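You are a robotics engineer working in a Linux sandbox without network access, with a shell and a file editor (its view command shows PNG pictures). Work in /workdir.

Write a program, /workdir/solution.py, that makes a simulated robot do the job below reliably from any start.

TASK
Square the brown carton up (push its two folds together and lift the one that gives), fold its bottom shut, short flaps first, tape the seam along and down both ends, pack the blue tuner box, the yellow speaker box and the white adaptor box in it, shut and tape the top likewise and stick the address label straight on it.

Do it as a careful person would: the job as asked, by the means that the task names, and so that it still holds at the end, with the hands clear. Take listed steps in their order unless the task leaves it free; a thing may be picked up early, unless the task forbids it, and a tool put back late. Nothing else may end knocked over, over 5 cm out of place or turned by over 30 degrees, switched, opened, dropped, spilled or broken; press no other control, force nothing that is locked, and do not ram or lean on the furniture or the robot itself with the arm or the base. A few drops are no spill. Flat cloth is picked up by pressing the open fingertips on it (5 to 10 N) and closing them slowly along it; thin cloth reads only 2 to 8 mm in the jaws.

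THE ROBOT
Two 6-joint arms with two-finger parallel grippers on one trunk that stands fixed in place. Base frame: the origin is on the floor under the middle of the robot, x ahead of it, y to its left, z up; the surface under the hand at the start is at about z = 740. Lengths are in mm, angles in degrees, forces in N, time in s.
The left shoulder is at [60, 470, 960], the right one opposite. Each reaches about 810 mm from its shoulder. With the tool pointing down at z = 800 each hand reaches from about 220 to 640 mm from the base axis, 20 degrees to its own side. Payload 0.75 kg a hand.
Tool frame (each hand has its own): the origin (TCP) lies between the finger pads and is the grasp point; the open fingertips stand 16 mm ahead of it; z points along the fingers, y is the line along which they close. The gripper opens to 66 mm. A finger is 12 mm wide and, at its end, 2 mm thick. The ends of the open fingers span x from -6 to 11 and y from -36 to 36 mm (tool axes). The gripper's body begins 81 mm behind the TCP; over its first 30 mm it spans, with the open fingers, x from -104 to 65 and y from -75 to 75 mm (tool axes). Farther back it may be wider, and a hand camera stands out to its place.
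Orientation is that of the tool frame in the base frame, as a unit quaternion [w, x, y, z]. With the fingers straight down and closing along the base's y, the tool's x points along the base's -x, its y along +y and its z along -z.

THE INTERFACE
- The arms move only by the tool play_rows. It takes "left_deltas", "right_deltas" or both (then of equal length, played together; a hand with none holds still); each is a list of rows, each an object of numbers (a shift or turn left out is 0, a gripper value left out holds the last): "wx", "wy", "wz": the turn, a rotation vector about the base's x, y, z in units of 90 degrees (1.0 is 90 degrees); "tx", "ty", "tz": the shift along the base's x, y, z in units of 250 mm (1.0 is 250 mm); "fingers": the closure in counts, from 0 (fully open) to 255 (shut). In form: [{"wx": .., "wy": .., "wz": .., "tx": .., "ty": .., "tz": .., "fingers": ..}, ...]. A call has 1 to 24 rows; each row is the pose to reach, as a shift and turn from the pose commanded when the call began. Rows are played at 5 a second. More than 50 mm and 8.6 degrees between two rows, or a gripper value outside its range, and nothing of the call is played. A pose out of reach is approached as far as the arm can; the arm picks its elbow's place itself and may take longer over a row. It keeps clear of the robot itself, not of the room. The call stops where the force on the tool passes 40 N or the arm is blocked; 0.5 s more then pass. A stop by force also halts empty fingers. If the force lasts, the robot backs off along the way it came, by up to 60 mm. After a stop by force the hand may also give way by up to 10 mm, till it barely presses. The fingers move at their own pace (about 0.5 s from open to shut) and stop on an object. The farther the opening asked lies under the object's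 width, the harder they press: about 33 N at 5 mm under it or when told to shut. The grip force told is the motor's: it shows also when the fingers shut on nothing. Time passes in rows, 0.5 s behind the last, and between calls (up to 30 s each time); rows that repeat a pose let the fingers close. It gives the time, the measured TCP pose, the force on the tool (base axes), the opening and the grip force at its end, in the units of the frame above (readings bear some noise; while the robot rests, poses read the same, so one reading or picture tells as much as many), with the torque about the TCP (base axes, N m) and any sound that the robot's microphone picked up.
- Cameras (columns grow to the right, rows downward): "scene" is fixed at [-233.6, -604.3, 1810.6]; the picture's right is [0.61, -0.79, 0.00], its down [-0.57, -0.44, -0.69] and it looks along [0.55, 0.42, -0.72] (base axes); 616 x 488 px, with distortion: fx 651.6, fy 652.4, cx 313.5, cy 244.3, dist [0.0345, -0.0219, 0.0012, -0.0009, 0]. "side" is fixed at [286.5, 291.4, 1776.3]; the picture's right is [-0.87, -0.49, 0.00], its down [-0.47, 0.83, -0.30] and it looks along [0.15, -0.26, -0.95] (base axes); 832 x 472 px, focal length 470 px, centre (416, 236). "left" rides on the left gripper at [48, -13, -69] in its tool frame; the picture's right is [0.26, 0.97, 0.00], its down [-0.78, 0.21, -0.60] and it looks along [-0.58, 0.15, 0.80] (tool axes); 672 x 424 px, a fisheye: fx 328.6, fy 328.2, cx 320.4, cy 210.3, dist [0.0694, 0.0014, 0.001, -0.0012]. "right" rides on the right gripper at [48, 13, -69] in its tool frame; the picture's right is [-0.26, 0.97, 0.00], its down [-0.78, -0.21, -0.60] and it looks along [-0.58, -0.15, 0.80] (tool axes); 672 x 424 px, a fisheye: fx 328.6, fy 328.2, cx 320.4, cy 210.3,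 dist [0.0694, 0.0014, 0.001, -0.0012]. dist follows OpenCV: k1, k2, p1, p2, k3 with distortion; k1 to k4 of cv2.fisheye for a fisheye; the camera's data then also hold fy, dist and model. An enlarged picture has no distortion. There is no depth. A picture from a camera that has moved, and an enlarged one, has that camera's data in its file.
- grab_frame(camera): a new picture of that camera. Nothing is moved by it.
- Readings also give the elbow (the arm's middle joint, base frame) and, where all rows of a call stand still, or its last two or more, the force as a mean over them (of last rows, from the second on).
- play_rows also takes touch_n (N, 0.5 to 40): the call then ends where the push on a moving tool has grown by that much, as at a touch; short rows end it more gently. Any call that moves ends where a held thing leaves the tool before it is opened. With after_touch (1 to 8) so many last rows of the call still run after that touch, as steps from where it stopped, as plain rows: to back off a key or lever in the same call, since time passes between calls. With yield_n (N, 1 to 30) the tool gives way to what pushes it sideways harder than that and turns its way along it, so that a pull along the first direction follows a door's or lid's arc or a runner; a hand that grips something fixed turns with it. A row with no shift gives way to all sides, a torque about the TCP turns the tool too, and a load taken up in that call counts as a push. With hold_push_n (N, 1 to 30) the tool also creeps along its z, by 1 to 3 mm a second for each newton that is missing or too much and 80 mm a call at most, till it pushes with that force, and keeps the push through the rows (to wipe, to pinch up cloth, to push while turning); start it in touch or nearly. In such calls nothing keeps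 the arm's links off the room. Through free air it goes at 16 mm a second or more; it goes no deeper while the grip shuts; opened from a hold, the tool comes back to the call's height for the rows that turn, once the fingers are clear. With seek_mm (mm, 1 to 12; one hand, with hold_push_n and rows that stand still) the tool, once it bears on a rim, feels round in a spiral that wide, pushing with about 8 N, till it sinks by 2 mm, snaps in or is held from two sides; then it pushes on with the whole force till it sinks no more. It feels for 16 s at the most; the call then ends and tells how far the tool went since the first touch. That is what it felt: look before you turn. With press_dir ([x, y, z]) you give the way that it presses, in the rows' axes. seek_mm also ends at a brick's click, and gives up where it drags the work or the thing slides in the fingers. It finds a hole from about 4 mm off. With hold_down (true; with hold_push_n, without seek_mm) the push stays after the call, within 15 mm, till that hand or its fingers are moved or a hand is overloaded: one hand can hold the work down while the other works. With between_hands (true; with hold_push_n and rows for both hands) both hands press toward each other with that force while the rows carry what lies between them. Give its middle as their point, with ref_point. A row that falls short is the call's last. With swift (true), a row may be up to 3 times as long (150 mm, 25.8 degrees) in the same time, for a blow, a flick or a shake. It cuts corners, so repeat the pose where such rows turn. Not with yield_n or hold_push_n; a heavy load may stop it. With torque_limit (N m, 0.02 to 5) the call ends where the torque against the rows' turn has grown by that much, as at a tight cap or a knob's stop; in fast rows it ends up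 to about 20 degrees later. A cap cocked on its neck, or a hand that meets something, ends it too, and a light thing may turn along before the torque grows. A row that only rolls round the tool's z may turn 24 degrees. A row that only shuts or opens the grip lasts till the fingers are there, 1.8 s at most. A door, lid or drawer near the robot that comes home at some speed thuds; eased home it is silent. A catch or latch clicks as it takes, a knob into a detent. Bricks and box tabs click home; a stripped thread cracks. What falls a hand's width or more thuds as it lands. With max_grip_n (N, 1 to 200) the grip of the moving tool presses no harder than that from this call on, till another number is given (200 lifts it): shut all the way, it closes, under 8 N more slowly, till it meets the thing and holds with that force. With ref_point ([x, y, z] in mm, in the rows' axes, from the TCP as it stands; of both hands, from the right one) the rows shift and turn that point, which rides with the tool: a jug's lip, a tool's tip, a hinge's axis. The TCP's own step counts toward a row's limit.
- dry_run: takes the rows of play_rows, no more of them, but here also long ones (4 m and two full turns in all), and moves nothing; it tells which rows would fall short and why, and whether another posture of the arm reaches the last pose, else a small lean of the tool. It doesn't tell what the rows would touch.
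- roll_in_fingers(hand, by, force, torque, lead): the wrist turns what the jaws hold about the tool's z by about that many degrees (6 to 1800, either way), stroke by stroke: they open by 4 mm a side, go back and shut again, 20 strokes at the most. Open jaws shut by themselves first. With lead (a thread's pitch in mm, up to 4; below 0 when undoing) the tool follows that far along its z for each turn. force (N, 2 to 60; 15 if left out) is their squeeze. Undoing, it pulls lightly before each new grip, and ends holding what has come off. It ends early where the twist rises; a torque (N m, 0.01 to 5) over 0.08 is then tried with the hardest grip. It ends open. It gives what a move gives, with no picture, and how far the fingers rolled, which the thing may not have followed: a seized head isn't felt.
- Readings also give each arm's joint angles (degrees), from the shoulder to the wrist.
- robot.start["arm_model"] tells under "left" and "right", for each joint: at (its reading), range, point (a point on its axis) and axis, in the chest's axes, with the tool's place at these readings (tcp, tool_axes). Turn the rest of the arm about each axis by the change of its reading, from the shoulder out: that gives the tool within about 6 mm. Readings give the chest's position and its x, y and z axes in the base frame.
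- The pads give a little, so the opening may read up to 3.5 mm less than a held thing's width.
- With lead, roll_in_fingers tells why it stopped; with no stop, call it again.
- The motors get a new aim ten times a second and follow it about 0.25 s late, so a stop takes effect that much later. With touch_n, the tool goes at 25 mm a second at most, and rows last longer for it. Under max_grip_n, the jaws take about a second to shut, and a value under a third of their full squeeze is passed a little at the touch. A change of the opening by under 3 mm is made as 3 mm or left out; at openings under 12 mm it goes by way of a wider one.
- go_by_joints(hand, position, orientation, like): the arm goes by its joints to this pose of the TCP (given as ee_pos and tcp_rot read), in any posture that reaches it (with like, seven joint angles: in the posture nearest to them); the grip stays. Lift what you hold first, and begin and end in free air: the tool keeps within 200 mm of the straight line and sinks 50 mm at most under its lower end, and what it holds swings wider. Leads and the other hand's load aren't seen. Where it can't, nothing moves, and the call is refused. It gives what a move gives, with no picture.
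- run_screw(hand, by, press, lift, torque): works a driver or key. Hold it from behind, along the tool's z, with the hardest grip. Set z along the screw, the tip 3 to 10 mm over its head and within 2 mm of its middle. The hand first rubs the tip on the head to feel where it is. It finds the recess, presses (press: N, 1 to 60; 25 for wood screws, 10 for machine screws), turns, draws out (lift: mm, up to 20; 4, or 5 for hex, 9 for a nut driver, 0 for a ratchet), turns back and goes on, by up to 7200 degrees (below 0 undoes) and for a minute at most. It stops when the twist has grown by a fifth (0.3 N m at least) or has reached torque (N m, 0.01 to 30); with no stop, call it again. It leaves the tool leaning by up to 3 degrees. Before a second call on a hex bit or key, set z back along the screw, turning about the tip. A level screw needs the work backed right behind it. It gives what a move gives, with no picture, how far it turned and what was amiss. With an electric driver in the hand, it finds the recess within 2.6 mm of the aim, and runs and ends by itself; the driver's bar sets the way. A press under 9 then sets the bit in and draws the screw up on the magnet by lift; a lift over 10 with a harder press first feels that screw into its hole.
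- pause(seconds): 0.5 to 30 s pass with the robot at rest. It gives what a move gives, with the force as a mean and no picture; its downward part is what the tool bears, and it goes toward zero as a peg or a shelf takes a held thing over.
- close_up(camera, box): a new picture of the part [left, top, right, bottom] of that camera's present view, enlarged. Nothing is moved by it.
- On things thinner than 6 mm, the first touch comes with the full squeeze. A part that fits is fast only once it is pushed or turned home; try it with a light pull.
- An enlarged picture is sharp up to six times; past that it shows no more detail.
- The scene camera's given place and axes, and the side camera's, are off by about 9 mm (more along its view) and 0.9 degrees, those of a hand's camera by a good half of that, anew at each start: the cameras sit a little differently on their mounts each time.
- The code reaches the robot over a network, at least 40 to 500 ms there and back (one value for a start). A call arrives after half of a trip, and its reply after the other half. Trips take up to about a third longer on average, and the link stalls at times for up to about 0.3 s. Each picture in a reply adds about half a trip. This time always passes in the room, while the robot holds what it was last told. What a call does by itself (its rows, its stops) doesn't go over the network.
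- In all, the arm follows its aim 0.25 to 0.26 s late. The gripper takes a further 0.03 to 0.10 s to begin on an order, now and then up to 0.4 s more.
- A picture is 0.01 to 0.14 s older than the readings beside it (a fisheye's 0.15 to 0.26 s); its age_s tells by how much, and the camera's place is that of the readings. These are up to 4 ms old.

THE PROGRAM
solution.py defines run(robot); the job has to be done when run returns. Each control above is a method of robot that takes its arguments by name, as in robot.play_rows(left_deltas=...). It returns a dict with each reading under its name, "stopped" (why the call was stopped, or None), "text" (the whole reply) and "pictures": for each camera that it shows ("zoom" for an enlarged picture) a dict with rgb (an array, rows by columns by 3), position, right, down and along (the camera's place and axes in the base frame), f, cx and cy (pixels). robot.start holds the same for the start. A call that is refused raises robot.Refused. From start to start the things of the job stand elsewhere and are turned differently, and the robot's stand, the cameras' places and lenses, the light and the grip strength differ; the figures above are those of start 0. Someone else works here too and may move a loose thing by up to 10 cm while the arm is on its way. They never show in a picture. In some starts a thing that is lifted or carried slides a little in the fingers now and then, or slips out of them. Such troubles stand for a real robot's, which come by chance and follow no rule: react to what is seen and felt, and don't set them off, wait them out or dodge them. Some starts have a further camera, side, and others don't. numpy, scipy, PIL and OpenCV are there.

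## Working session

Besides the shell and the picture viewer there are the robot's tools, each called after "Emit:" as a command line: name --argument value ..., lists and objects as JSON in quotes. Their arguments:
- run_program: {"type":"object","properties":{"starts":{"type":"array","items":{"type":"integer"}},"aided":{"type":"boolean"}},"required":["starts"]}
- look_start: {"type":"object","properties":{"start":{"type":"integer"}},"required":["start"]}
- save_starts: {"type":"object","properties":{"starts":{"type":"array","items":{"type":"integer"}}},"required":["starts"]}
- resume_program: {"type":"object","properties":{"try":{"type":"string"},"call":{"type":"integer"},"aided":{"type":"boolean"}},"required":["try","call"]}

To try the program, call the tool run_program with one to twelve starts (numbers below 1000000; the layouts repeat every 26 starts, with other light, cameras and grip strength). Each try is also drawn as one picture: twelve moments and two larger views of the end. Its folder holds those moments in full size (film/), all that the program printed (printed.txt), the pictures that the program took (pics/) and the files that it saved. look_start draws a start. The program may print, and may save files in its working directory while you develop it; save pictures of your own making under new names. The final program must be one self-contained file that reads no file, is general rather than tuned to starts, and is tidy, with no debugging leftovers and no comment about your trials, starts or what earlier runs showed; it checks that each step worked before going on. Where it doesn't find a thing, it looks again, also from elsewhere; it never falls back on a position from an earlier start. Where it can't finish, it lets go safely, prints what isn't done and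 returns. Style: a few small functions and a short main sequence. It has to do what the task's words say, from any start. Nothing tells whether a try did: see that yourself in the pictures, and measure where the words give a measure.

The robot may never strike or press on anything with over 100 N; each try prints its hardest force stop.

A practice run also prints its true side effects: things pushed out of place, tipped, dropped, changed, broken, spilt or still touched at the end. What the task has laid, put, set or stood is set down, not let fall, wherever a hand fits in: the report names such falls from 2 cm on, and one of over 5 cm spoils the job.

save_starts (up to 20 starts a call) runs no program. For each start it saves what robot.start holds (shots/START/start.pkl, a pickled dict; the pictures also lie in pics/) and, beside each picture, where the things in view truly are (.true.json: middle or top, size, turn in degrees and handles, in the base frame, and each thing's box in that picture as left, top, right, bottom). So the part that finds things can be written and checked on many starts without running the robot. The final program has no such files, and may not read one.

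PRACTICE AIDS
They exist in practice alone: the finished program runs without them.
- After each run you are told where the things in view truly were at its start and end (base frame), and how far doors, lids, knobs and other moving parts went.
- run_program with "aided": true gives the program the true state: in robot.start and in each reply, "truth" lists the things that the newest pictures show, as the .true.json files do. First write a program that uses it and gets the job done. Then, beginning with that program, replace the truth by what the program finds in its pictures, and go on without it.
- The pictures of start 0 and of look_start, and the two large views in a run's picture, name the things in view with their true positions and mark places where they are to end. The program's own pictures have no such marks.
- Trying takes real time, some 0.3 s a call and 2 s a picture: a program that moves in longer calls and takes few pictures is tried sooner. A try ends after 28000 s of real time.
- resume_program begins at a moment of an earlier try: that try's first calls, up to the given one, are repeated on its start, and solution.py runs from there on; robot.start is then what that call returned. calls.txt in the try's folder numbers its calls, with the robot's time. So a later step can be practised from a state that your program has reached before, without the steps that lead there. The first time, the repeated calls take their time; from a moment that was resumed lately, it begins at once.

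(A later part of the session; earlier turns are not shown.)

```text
truly, at the start (base frame, mm): brown carton middle [428.0, 117.0, 747.0], turned -66.0 degrees; blue tuner box middle [550.0, 379.0, 768.0], turned -92.0 degrees; brown carton inside top [387.0, 98.0, 833.0], turned -66.0 degrees; yellow speaker box middle [456.0, 389.0, 766.0], turned -96.0 degrees; white adaptor box middle [356.0, 399.0, 772.0], turned -99.0 degrees; address label middle [516.0, -260.0, 823.0], turned -93.0 degrees; brown carton back bottom flap middle [410.0, -77.0, 755.0], turned to -0.8 degrees (shut 90.0, open 0.0); brown carton front bottom flap middle [342.0, 79.0, 746.0], turned to 0.0 degrees (shut 90.0, open 0.0); brown carton left bottom flap middle [332.0, 113.0, 753.0], turned to 0.0 degrees (shut 90.0, open 0.0); brown carton back wall middle [496.0, -39.0, 755.0], turned to 178.0 degrees (shut 90.0, open 0.0); brown carton left wall middle [414.0, 149.0, 754.0], turned to 2.0 degrees (shut 90.0, open 0.0); order board middle [446.0, 390.0, 744.0], turned -96.0 degrees; brown carton left top flap middle [496.0, 185.0, 755.0], turned to -0.3 degrees (shut 90.0, open 0.0); brown carton front top flap middle [514.0, 154.0, 748.0], turned to 0.7 degrees (shut 90.0, open 0.0); brown carton back top flap middle [582.0, -1.0, 755.0], turned to 0.0 degrees (shut 90.0, open 0.0); label feeder middle [542.0, -261.0, 785.0], turned -93.0 degrees
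truly, at the end (base frame, mm): brown carton middle [428.0, 117.0, 747.0], turned -66.0 degrees; blue tuner box middle [550.0, 379.0, 768.0], turned -92.0 degrees; brown carton inside top [387.0, 98.0, 833.0], turned -66.0 degrees; yellow speaker box middle [456.0, 389.0, 766.0], turned -96.0 degrees; white adaptor box middle [356.0, 399.0, 772.0], turned -99.0 degrees; address label middle [516.0, -260.0, 823.0], turned -93.0 degrees; label feeder middle [542.0, -261.0, 785.0], turned -93.0 degrees; packing board middle [444.0, -311.0, 744.0], turned -93.0 degrees; brown carton back bottom flap middle [410.0, -77.0, 755.0], turned to -0.8 degrees (shut 90.0, open 0.0); red tape gun middle [428.0, -382.0, 777.0], turned -3.0 degrees; brown carton back wall middle [496.0, -39.0, 755.0], turned to 178.0 degrees (shut 90.0, open 0.0); brown carton left bottom flap middle [332.0, 113.0, 753.0], turned to 0.0 degrees (shut 90.0, open 0.0); brown carton left wall middle [414.0, 149.0, 754.0], turned to 2.0 degrees (shut 90.0, open 0.0); brown carton front bottom flap middle [342.0, 79.0, 746.0], turned to 0.0 degrees (shut 90.0, open 0.0); brown carton back top flap middle [582.0, -1.0, 755.0], turned to 0.0 degrees (shut 90.0, open 0.0); brown carton left top flap middle [496.0, 185.0, 755.0], turned to -0.3 degrees (shut 90.0, open 0.0)
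truly, parts that move: brown carton back bottom flap turns from 90 (shut) to 0 (open) degrees: -0.8 at the start, -0.8 to -0.8 on the way, -0.8 at the end; brown carton front bottom flap turns from 90 (shut) to 0 (open) degrees: 0 at the start, 0 to 0 on the way, 0 at the end; brown carton left bottom flap turns from 90 (shut) to 0 (open) degrees: 0 at the start, 0 to 0 on the way, 0 at the end; brown carton back wall turns from 90 (shut) to 0 (open) degrees: 178 at the start, 178 to 178 on the way, 178 at the end; brown carton left wall turns from 90 (shut) to 0 (open) degrees: 2 at the start, 2 to 2 on the way, 2 at the end; brown carton left top flap turns from 90 (shut) to 0 (open) degrees: -0.3 at the start, -0.3 to -0.3 on the way, -0.3 at the end; brown carton front top flap turns from 90 (shut) to 0 (open) degrees: 0.7 at the start, 0.7 to 0.7 on the way, 0.7 at the end; brown carton back top flap turns from 90 (shut) to 0 (open) degrees: 0 at the start, 0 to 0 on the way, 0 at the end

start 19: the program ran to its end; ended at 170 s after 79 calls; force stops 0; side effects: none; picture: runs/054_start19/film.png
truly, at the start (base frame, mm): brown carton middle [484.0, 168.0, 742.0], turned -107.0 degrees; blue tuner box middle [560.0, 467.0, 768.0], turned -79.0 degrees; brown carton inside top [442.0, 182.0, 829.0], turned -107.0 degrees; yellow speaker box middle [466.0, 455.0, 766.0], turned -82.0 degrees; white adaptor box middle [367.0, 441.0, 772.0], turned -85.0 degrees; address label middle [559.0, -209.0, 823.0], turned -91.0 degrees; brown carton back bottom flap middle [344.0, 34.0, 752.0], turned to 0.0 degrees (shut 90.0, open 0.0); brown carton right bottom flap middle [338.0, -1.0, 745.0], turned to 0.0 degrees (shut 90.0, open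 0.0); brown carton back wall middle [434.0, 6.0, 752.0], turned to 178.0 degrees (shut 90.0, open 0.0); brown carton right wall middle [423.0, -28.0, 746.0], turned to 2.0 degrees (shut 90.0, open 0.0); order board middle [456.0, 453.0, 744.0], turned -82.0 degrees; brown carton front bottom flap middle [395.0, 196.0, 742.0], turned to 0.3 degrees (shut 90.0, open 0.0); brown carton back top flap middle [523.0, -22.0, 753.0], turned to -0.4 degrees (shut 90.0, open 0.0); brown carton right top flap middle [509.0, -54.0, 747.0], turned to 0.7 degrees (shut 90.0, open 0.0); brown carton left bottom flap middle [409.0, 229.0, 749.0], turned to 0.1 degrees (shut 90.0, open 0.0); brown carton left wall middle [495.0, 202.0, 749.0], turned to 2.0 degrees (shut 90.0, open 0.0)
truly, at the end (base frame, mm): blue tuner box middle [560.0, 467.0, 768.0], turned -79.0 degrees; brown carton inside top [442.0, 182.0, 829.0], turned -107.0 degrees; yellow speaker box middle [466.0, 455.0, 766.0], turned -82.0 degrees; white adaptor box middle [367.0, 441.0, 772.0], turned -85.0 degrees; address label middle [559.0, -209.0, 823.0], turned -91.0 degrees; order board middle [456.0, 453.0, 744.0], turned -82.0 degrees; red tape gun middle [476.0, -335.0, 777.0], turned -1.0 degrees; packing board middle [488.0, -264.0, 744.0], turned -91.0 degrees; brown carton left bottom flap middle [409.0, 229.0, 749.0], turned to 0.1 degrees (shut 90.0, open 0.0); white lead plug middle [596.0, -443.0, 752.0], turned 0.0 degrees; label feeder middle [585.0, -210.0, 785.0], turned -91.0 degrees; brown carton left wall middle [495.0, 202.0, 749.0], turned to 2.0 degrees (shut 90.0, open 0.0); grey lead plug middle [583.0, -503.0, 752.0], turned -2.0 degrees; brown carton front bottom flap middle [395.0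, 196.0, 742.0], turned to 0.3 degrees (shut 90.0, open 0.0); blue lead plug middle [553.0, -558.0, 752.0], turned -4.0 degrees; brown carton left top flap middle [581.0, 175.0, 749.0], turned to 0.1 degrees (shut 90.0, open 0.0)
truly, parts that move: brown carton back bottom flap turns from 90 (shut) to 0 (open) degrees: 0 at the start, 0 to 0 on the way, 0 at the end; brown carton right bottom flap turns from 90 (shut) to 0 (open) degrees: 0 at the start, 0 to 0 on the way, 0 at the end; brown carton back wall turns from 90 (shut) to 0 (open) degrees: 178 at the start, 178 to 178 on the way, 178 at the end; brown carton right wall turns from 90 (shut) to 0 (open) degrees: 2 at the start, 2 to 2 on the way, 2 at the end; brown carton front bottom flap turns from 90 (shut) to 0 (open) degrees: 0.3 at the start, 0.3 to 0.3 on the way, 0.3 at the end; brown carton back top flap turns from 90 (shut) to 0 (open) degrees: -0.4 at the start, -0.4 to -0.4 on the way, -0.4 at the end; brown carton right top flap turns from 90 (shut) to 0 (open) degrees: 0.7 at the start, 0.7 to 0.7 on the way, 0.7 at the end; brown carton left bottom flap turns from 90 (shut) to 0 (open) degrees: 0.1 at the start, 0.1 to 0.1 on the way, 0.1 at the end

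start 21: the program ran to its end; ended at 136 s after 79 calls; force stops 0; side effects: none; picture: runs/054_start21/film.png
truly, at the start (base frame, mm): brown carton middle [485.0, 22.0, 742.0], turned -83.0 degrees; blue tuner box middle [448.0, 450.0, 768.0], turned 11.0 degrees; brown carton inside top [441.0, 17.0, 829.0], turned -83.0 degrees; yellow speaker box middle [460.0, 356.0, 766.0], turned 7.0 degrees; white adaptor box middle [472.0, 257.0, 772.0], turned 4.0 degrees; address label middle [583.0, -357.0, 823.0], turned -92.0 degrees; brown carton back bottom flap middle [411.0, -157.0, 753.0], turned to -0.6 degrees (shut 90.0, open 0.0); brown carton right bottom flap middle [419.0, -192.0, 746.0], turned to 1.0 degrees (shut 90.0, open 0.0); brown carton front bottom flap middle [391.0, 11.0, 742.0], turned to -0.0 degrees (shut 90.0, open 0.0); brown carton back wall middle [504.0, -147.0, 752.0], turned to 178.0 degrees (shut 90.0, open 0.0); brown carton left bottom flap middle [391.0, 47.0, 749.0], turned to 0.0 degrees (shut 90.0, open 0.0); brown carton right wall middle [508.0, -182.0, 745.0], turned to 2.0 degrees (shut 90.0, open 0.0); brown carton left wall middle [481.0, 57.0, 749.0], turned to 2.0 degrees (shut 90.0, open 0.0); brown carton back top flap middle [597.0, -136.0, 752.0], turned to 0.0 degrees (shut 90.0, open 0.0); order board middle [461.0, 346.0, 744.0], turned 7.0 degrees; brown carton right top flap middle [597.0, -171.0, 745.0], turned to 0.1 degrees (shut 90.0, open 0.0)
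truly, at the end (base frame, mm): blue tuner box middle [448.0, 450.0, 768.0], turned 11.0 degrees; brown carton inside top [441.0, 17.0, 829.0], turned -83.0 degrees; yellow speaker box middle [460.0, 356.0, 766.0], turned 7.0 degrees; white adaptor box middle [472.0, 257.0, 772.0], turned 4.0 degrees; address label middle [583.0, -357.0, 823.0], turned -92.0 degrees; brown carton back bottom flap middle [411.0, -157.0, 753.0], turned to -0.6 degrees (shut 90.0, open 0.0); brown carton right bottom flap middle [419.0, -192.0, 746.0], turned to 1.0 degrees (shut 90.0, open 0.0); order board middle [461.0, 346.0, 744.0], turned 7.0 degrees; brown carton left wall middle [481.0, 57.0, 749.0], turned to 2.0 degrees (shut 90.0, open 0.0); brown carton left top flap middle [570.0, 67.0, 749.0], turned to 0.1 degrees (shut 90.0, open 0.0); brown carton left bottom flap middle [391.0, 47.0, 749.0], turned to 0.0 degrees (shut 90.0, open 0.0); brown carton front top flap middle [578.0, 33.0, 742.0], turned to 0.1 degrees (shut 90.0, open 0.0); brown carton back wall middle [504.0, -147.0, 752.0], turned to 178.0 degrees (shut 90.0, open 0.0); brown carton right wall middle [508.0, -182.0, 745.0], turned to 2.0 degrees (shut 90.0, open 0.0); brown carton front bottom flap middle [391.0, 11.0, 742.0], turned to -0.0 degrees (shut 90.0, open 0.0); packing board middle [511.0, -410.0, 744.0], turned -92.0 degrees
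truly, parts that move: brown carton back bottom flap turns from 90 (shut) to 0 (open) degrees: -0.6 at the start, -0.6 to -0.6 on the way, -0.6 at the end; brown carton right bottom flap turns from 90 (shut) to 0 (open) degrees: 1 at the start, 1 to 1 on the way, 1 at the end; brown carton front bottom flap turns from 90 (shut) to 0 (open) degrees: -0 at the start, -0 to -0 on the way, -0 at the end; brown carton back wall turns from 90 (shut) to 0 (open) degrees: 178 at the start, 178 to 178 on the way, 178 at the end; brown carton left bottom flap turns from 90 (shut) to 0 (open) degrees: 0 at the start, 0 to 0 on the way, 0 at the end; brown carton right wall turns from 90 (shut) to 0 (open) degrees: 2 at the start, 2 to 2 on the way, 2 at the end; brown carton left wall turns from 90 (shut) to 0 (open) degrees: 2 at the start, 2 to 2 on the way, 2 at the end; brown carton back top flap turns from 90 (shut) to 0 (open) degrees: 0 at the start, 0 to 0 on the way, 0 at the end
```

```bash
ls /workdir/runs | tail -12
```

```text
054_start0
054_start10
054_start13
054_start14
054_start17
054_start18
054_start19
054_start2
054_start21
054_start4
054_start5
054_start9
```

```bash
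cd /workdir; ls; ls dev; ls runs | tail -20
```

```text
dev
p
pics
runs
shots
solution.py
start0
arm.py
bot.py
cal1.py
core.py
dbg.py
design.py
e1.py
e10.py
e11.py
e12.py
e13.py
e14.py
e15.py
e16.py
e17.py
e18.py
e19.py
e2.py
e20.py
e21.py
e22.py
e23.py
e24.py
e25.py
e26.py
e27.py
e28.py
e29.py
e3.py
e30.py
e31.py
e32.py
e33.py
e34.py
e35.py
e4.py
e5.py
e6.py
e7.py
e8.py
e9.py
f1.py
f2.py
fake.py
fit1.py
fit2.py
kin.py
mk.sh
mont.py
pnp.py
pnp0.pkl
pnp1.pkl
pnp7.pkl
rec.py
see.py
sh.sh
show.sh
steps.py
t1.py
v1.py
046_start7
047_start7
048_start7
049_start7
050_start7
051_start7
052_start7
053_start7
054_start0
054_start10
054_start13
054_start14
054_start17
054_start18
054_start19
054_start2
054_start21
054_start4
054_start5
054_start9
```

```bash
cd /workdir/dev; cat core.py arm.py bot.py
```

```text
import numpy as np
import cv2
from scipy.spatial.transform import Rotation as Rot

np.set_printoptions(precision=1, suppress=True, linewidth=200)
X, Y, Z = np.eye(3)

def unit(v):
    v = np.asarray(v, float)
    return v / np.linalg.norm(v)

def turn(axis, deg):
    return Rot.from_rotvec(unit(axis) * np.radians(deg)).as_matrix()

def pose(p, R=np.eye(3)):
    T = np.eye(4); T[:3, :3] = R; T[:3, 3] = p
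    return T

def aim(z, y=None, x=None):
    z = unit(z)
    if y is None:
        y = np.cross(z, x)
    y = unit(np.asarray(y, float) - z * np.dot(y, z))
    return np.column_stack([np.cross(y, z), y, z])

def rotvec(R):
    return np.degrees(Rot.from_matrix(R).as_rotvec())

def blend(A, B, s):
    w = Rot.from_matrix(B[:3, :3] @ A[:3, :3].T).as_rotvec()
    return pose(A[:3, 3] + s * (B[:3, 3] - A[:3, 3]), Rot.from_rotvec(w * s).as_matrix() @ A[:3, :3])

def gap(A, B):
    return np.linalg.norm(A[:3, 3] - B[:3, 3]), np.linalg.norm(rotvec(B[:3, :3] @ A[:3, :3].T))

def quat(R):
    x, y, z, w = Rot.from_matrix(R).as_quat()
    return [float(w), float(x), float(y), float(z)]

CAM = {'left': (np.array([48., -13, -69]), unit([-0.58, 0.15, 0.80])), 'right': (np.array([48., 13, -69]), unit([-0.58, -0.15, 0.80]))}

def project(pic, P):
    """Base-frame points -> pixels."""
    P = np.atleast_2d(P) - pic['position']
    c = P @ np.column_stack([pic['right'], pic['down'], pic['along']])
    d = pic.get('dist')
    if pic.get('model') == 'fisheye':
        r = np.hypot(c[:, 0], c[:, 1]); t = np.arctan2(r, c[:, 2]); t2 = np.minimum(t, 1.5) ** 2
        uv = c[:, :2] * (t * (1 + t2 * (d[0] + t2 * (d[1] + t2 * (d[2] + t2 * d[3])))) / np.maximum(r, 1e-9))[:, None]
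    else:
        uv = c[:, :2] / np.maximum(c[:, 2:], 1e-3)
        if d is not None:
            x, y = uv.T; r2 = np.minimum(x * x + y * y, 1.0); k = 1 + r2 * (d[0] + r2 * (d[1] + r2 * d[4]))
            uv = np.column_stack([x * k + 2 * d[2] * x * y + d[3] * (r2 + 2 * x * x), y * k + d[2] * (r2 + 2 * y * y) + 2 * d[3] * x * y])
    return uv * [pic['f'], pic.get('fy', pic['f'])] + [pic['cx'], pic['cy']]

def around(pic, p, mm):
    u, v = project(pic, p)[0]; r = mm * pic['f'] / np.linalg.norm(np.array(p) - pic['position'])
    h, w = pic['rgb'].shape[:2]
    return [max(0, u - r), max(0, v - r), min(w, u + r), min(h, v + r)]

def sample(img, uv):
    uv = np.asarray(uv, np.float32); flat = uv.reshape(-1, 2); n = len(flat)
    flat = np.pad(flat, ((0, -n % 1000), (0, 0))).reshape(-1, 1000, 2)
    out = cv2.remap(img, flat[..., 0], flat[..., 1], cv2.INTER_LINEAR)
    return out.reshape(-1, *img.shape[2:])[:n].reshape(*uv.shape[:-1], *img.shape[2:])

def put(T, P):
    return np.asarray(P, float) @ T[:3, :3].T + T[:3, 3]

def flat_view(pic, T, us, vs):
    """The picture as it lies on the x-y plane of frame T."""
    U, V = np.meshgrid(us, vs, indexing='ij')
    P = put(T, np.stack([U, V, 0 * U], -1).reshape(-1, 3))
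    return sample(pic['rgb'], project(pic, P)).reshape(*U.shape, 3)
from core import *

SIDE = {'left': 1, 'right': -1}
LIMITS = np.array([[-175, 175], [-104, 70], [2, 178], [-175, 175], [-105, 126], [-175, 175]], float)
FLANGE = np.array([[0., 0, 1], [0, 1, 0], [-1, 0, 0]])

def rx(a): c, s = np.cos(np.radians(a)), np.sin(np.radians(a)); return np.array([[1, 0, 0], [0, c, -s], [0, s, c]])
def ry(a): c, s = np.cos(np.radians(a)), np.sin(np.radians(a)); return np.array([[c, 0, s], [0, 1, 0], [-s, 0, c]])
def rz(a): c, s = np.cos(np.radians(a)), np.sin(np.radians(a)); return np.array([[c, -s, 0], [s, c, 0], [0, 0, 1]])

def links(h, q):
    """Shoulder, elbow, wrist, forearm axes and tool pose at these six joint angles."""
    m = -SIDE[h]
    shoulder = np.array([60., 470 * SIDE[h], 960])
    R = rz(m * q[0]) @ ry(q[1]); elbow = shoulder + R @ [59.6, 0, 300]
    F = R @ ry(q[2] - 90); wrist = elbow + F @ [300., 0, 0]
    R = F @ rx(m * q[3]) @ ry(q[4]) @ rx(m * q[5])
    return shoulder, elbow, wrist, F, pose(wrist + R @ [199.8, 0, 0], R @ FLANGE)

def fk(h, q):
    return links(h, q)[-1]

def ik(h, T, near):
    """The joint angles for a tool pose that lie nearest to `near`; None if it is out of reach."""
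    m = -SIDE[h]
    w = T[:3, 3] - 199.8 * T[:3, 2] - [60., 470 * SIDE[h], 960]
    a, r, d = np.hypot(59.6, 300), np.hypot(w[0], w[1]), np.linalg.norm(w)
    if d > a + 299.9 or d < 20: return None
    lean = np.degrees(np.arctan2(59.6, 300))
    q0 = np.degrees(np.arctan2(w[1], w[0]))
    q1 = np.degrees(np.arctan2(r, w[2]) - np.arccos((a * a + d * d - 300 ** 2) / (2 * a * d))) - lean
    q2 = np.degrees(np.arccos((d * d - a * a - 300 ** 2) / (600 * a))) + lean
    W = (rz(q0) @ ry(q1 + q2 - 90)).T @ T[:3, :3] @ FLANGE.T
    best = None
    for s in (1, -1):
        q = np.array([m * q0, q1, q2, m * np.degrees(np.arctan2(s * W[1, 0], -s * W[2, 0])),
                      s * np.degrees(np.arccos(np.clip(W[0, 0], -1, 1))), m * np.degrees(np.arctan2(s * W[0, 1], s * W[0, 2]))])
        q[[3, 5]] += 360 * np.round((np.asarray(near)[[3, 5]] - q[[3, 5]]) / 360)
        if best is None or np.abs(q - near).sum() < np.abs(best - near).sum(): best = q
    return best

def six(r, h):
    return np.delete(np.array(r[h + '_joint angles'], float), 2)

def jacobian(h, q):
    """Tool shift (mm) and turn (degrees) per degree of each joint."""
    T = fk(h, q); cols = []
    for d in np.eye(6) * 0.01:
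        U = fk(h, q + d)
        cols.append(np.r_[U[:3, 3] - T[:3, 3], rotvec(U[:3, :3] @ T[:3, :3].T)] / 0.01)
    return np.array(cols).T

def torques(r, h):
    J = jacobian(h, six(r, h))
    return J[:3].T @ r[h + '_force'] * (0.18 / np.pi) + J[3:].T @ r[h + '_ft_torque']

def inside(q):
    return q is not None and (q > LIMITS[:, 0]).all() and (q < LIMITS[:, 1]).all()

def follow(h, q, poses, step=12):
    """Joint angles along straight lines through these poses; None if a limit is met."""
    out = []
    for T in poses:
        A = fk(h, q); d, a = gap(A, T); n = int(max(d / 40, a / step)) + 1
        for i in range(n):
            q = ik(h, blend(A, T, (i + 1) / n), q)
            if not inside(q): return None
            out.append(q)
    return out

def posture(h, poses, near):
    """The posture at the first pose from which all the others can be followed, nearest to `near`."""
    best = None
    for seed in ([0, 0, 0, 0, 60, 0], [0, 0, 0, 0, -60, 0], [0, 0, 0, 90, 60, 0], [0, 0, 0, -90, 60, 0], [0, 0, 0, 90, -60, 0], [0, 0, 0, -90, -60, 0]):
        q = ik(h, poses[0], np.array(seed, float))
        if q is None: return None
        q[[3, 5]] = (q[[3, 5]] + 180) % 360 - 180
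        if inside(q) and follow(h, q, poses[1:]) is not None and (best is None or np.abs(q - near).sum() < np.abs(best - near).sum()): best = q
    return best
from see import *

STICK = np.array([0.12, 0.85, 0.35, 0.12, 0.13, 0.13])
STIFF = np.array([135, 320, 330, 140, 300, 20])

def sag(h, q):
    """How far the arm's own weight turns each joint off its command."""
    shoulder, elbow, wrist, F, T = links(h, q)
    out = rz(-SIDE[h] * q[0])[:, 0]; hand = T[:3, 3] - wrist
    bend = F @ rx(-SIDE[h] * q[3])[:, 1]
    down = np.cross(hand, -Z)
    return np.array([0, (2.0 * (elbow - shoulder) + 1.0 * (wrist - shoulder) + 1.0 * (T[:3, 3] - shoulder)) @ out,
                     (1.6 * (wrist - elbow) + 0.4 * (T[:3, 3] - elbow)) @ out,
                     -SIDE[h] * 2.3 * down @ F[:, 0], 0.85 * down @ bend, 0]) / 1000

def moment(h, q, load=0.0):
    """What the shoulder bears, in N m."""
    shoulder, elbow, wrist, F, T = links(h, q)
    P = np.array([shoulder + 0.75 * (elbow - shoulder), elbow + F[:, 0] * 187, put(T, [0, 0, -75]), T[:3, 3]])
    return 9.81e-3 * np.array([0.79, 0.73, 0.955, load]) @ ((P - shoulder) @ rz(-SIDE[h] * q[0])[:, 0])

class Bot:
    def __init__(self, robot):
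        self.robot, self.last = robot, robot.start
        self.q = {h: six(self.last, h) for h in SIDE}
        self.bias = {h: np.zeros(16) for h in SIDE}
        self.mount = {h: np.linalg.inv(fk(h, self.q[h])) @ cam_pose(robot.start['pictures'][h]) for h in SIDE if h in robot.start['pictures']}
        self.drag, self.load = {h: np.zeros(6) for h in SIDE}, {h: 0.0 for h in SIDE}
        self.push, self.tip = {h: np.zeros(3) for h in SIDE}, {h: 17 * Z for h in SIDE}
        self.cmd = {h: self.command(h, self.q[h], self.drag[h], self.push[h]) for h in SIDE}; self.rec = []
        self.log = open('log.txt', 'w'); self.calls = 0; self.truth = {t['name']: t for t in robot.start.get('truth', [])}

    def say(self, *a):
        print(*a, file=self.log, flush=True)

    def command(self, h, q, drag, push):
        stick = STICK * [1, max(moment(h, q, self.load[h]) / 7, 0.6), 1, 1, 1, 1]
        J = jacobian(h, q); lever = fk(h, q)[:3, :3] @ self.tip[h]
        torque = (np.degrees(J[:3].T @ push) + J[3:].T @ np.cross(lever, push)) / 1000
        return fk(h, q - self.error(h, q) - sag(h, q) + stick * drag + np.degrees(torque / STIFF))

    def error(self, h, q, bias=None):
        """True joint angles less the read ones."""
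        x = self.bias[h] if bias is None else bias
        return x[:6] + np.r_[0, x[12:16] * sag(h, q)[1:5], 0]

    def joints(self, h):
        q = six(self.last, h)
        return q + self.error(h, q)

    def look(self, h):
        """A picture from this hand, with the camera's true place and a mask of what the robot doesn't hide."""
        view = placed(self.shot(h), self.at(h) @ self.mount[h] @ nudge(self.bias[h][6:12]))
        other = 'left' if h == 'right' else 'right'; rough = not self.bias[h].any()
        hidden = paint(view, np.concatenate([fingers(self.at(h), self.last[h + '_finger_gap'], 6 if rough else 2),
                                             arm_blocks(other, self.joints(other), self.last[other + '_finger_gap'], 25 if rough else 5)]))
        hidden[[0, 1, -2, -1]] = hidden[:, [0, 1, -2, -1]] = 1
        smooth = cv2.GaussianBlur(view['rgb'].astype(np.float32), (0, 0), 0.7)
        return dict(view, smooth=smooth, chroma=chroma(smooth), clear=(1 - hidden).astype(np.float32), hand=h, read=six(self.last, h))

    def at(self, h):
        return fk(h, self.joints(h))

    def want(self, h):
        return fk(h, self.q[h])

    def report(self, hands):
        r = self.last
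        for h in hands:
            A, W = self.at(h), self.want(h); self.rec.append((h, six(r, h), ik(h, self.cmd[h], six(r, h)), torques(r, h))); pickle.dump(self.rec, open('rec.pkl', 'wb'))
            self.say('  #%d t=%.0f' % (self.calls, r['time']), h[0], A[:3, 3].round(), 'err', A[:3, 3] - W[:3, 3], rotvec(A[:3, :3] @ W[:3, :3].T), 'F', np.round(r[h + '_force']), 'gap', r[h + '_finger_gap'], 'q', self.joints(h).round(), (r['stopped'] or '')[:90], 't6 %.2f' % torques(r, h)[5], [l[:200] for l in r['text'].split('\n') if l and not l.startswith(('left_', 'right_', 'time', 'chest', 'played', 'stops so', 'left joints', 'right joints'))] or '')

    def play(self, paths, fingers={}, free=False, push={}, **kw):
        """paths: hand -> joint angles, row by row."""
        n = len(next(iter(paths.values())))
        ramp = {h: np.linspace(self.push[h], self.push[h] if push.get(h) is None else push[h], n + 1)[1:] for h in paths}
        for i in range(0, n, 24):
            args, plan = {}, {}
            for h, path in paths.items():
                q, drag, C, rows, plan[h] = self.q[h], self.drag[h], self.cmd[h], [], []
                prev = C
                for nxt, self.push[h] in zip(path[i:i + 24], ramp[h][i:]):
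                    drag = np.clip(drag + (nxt - q) / 0.15, -1, 1); q = nxt
                    T = self.command(h, q, drag, self.push[h])
                    d, a = gap(prev, T)
                    prev = T = blend(prev, T, min(1, 49.5 / max(d, 1), 8.5 / max(a, 1)))
                    row = dict(zip(('tx', 'ty', 'tz', 'wx', 'wy', 'wz'), map(float, np.r_[(T[:3, 3] - C[:3, 3]) / 250, rotvec(T[:3, :3] @ C[:3, :3].T) / 90])))
                    if fingers.get(h) is not None: row['fingers'] = int(fingers[h])
                    rows.append(row); plan[h].append((q, drag, T))
                args[h + '_deltas'] = rows
            self.last = self.robot.play_rows(**args, **kw); self.calls += 1
            for h in paths:
                self.q[h], self.drag[h], self.cmd[h] = plan[h][-1]
            self.report(paths)
            if self.last['stopped']:
                for h in paths:
                    self.q[h] = self.joints(h); self.cmd[h] = fk(h, six(self.last, h)); self.push[h] = np.zeros(3)
                return False
        if free:
            for h in paths:
                A, W, C = fk(h, six(self.last, h)), fk(h, self.q[h] - self.error(h, self.q[h])), self.cmd[h]
                self.cmd[h] = pose(C[:3, 3] + free * (A[:3, 3] - W[:3, 3]), turn(rotvec(A[:3, :3] @ W[:3, :3].T) + 1e-9, free * gap(A, W)[1]) @ C[:3, :3])
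        return True

    def move(self, left=None, right=None, mm=36, deg=6.5, lf=None, rf=None, lp=None, rp=None, **kw):
        """Each goal is a pose (straight line) or six joint angles (line in joint space), or a list of such."""
        goals = {h: (g if isinstance(g, list) else [g]) for h, g in (('left', left), ('right', right)) if g is not None}
        paths = {h: [self.q[h]] for h in goals}
        for k in range(max(map(len, goals.values()))):
            nxt = {h: g[min(k, len(g) - 1)] for h, g in goals.items()}
            def leg(h, n):
                q, g = paths[h][-1], nxt[h]
                if g.ndim == 1: return [q + (g - q) * (i + 1) / n for i in range(n)]
                A, out = fk(h, q), []
                for i in range(n):
                    q = ik(h, blend(A, g, (i + 1) / n), q)
                    if q is None or (q < LIMITS[:, 0]).any() or (q > LIMITS[:, 1]).any(): raise ValueError('%s out of reach %s %s' % (h, g[:3, 3], q))
                    out.append(q)
                return out
            n = 1
            for h in goals:
                Ts = [fk(h, q) for q in [paths[h][-1]] + leg(h, 8)]
                n = max(n, *(int(np.ceil(8 * max(d / mm, a / deg))) for d, a in map(gap, Ts, Ts[1:])))
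            for h in goals: paths[h] += leg(h, n)
        return self.play({h: p[1:] for h, p in paths.items()}, {'left': lf, 'right': rf}, push={'left': lp, 'right': rp}, **kw)

    def swing(self, h, q):
        """By the robot's own joint move: the only way through the straight wrist."""
        drag = np.clip((q - self.q[h]) / 0.15, -1, 1); T = self.command(h, q, drag, np.zeros(3))
        self.last = self.robot.go_by_joints(hand=h, position=T[:3, 3].tolist(), orientation=quat(T[:3, :3]), like=np.insert(q - self.error(h, q), 2, 0).tolist())
        self.q[h], self.drag[h], self.cmd[h], self.push[h] = q, drag, T, np.zeros(3); self.calls += 1
        self.report([h])

    def shot(self, cam, box=None):
        r = self.robot.grab_frame(camera=cam) if box is None else self.robot.close_up(camera=cam, box=[int(b) for b in box])
        self.calls += 1
        self.truth = {t['name']: t for t in r.get('truth', [])}
        return next(iter(r['pictures'].values()))
```

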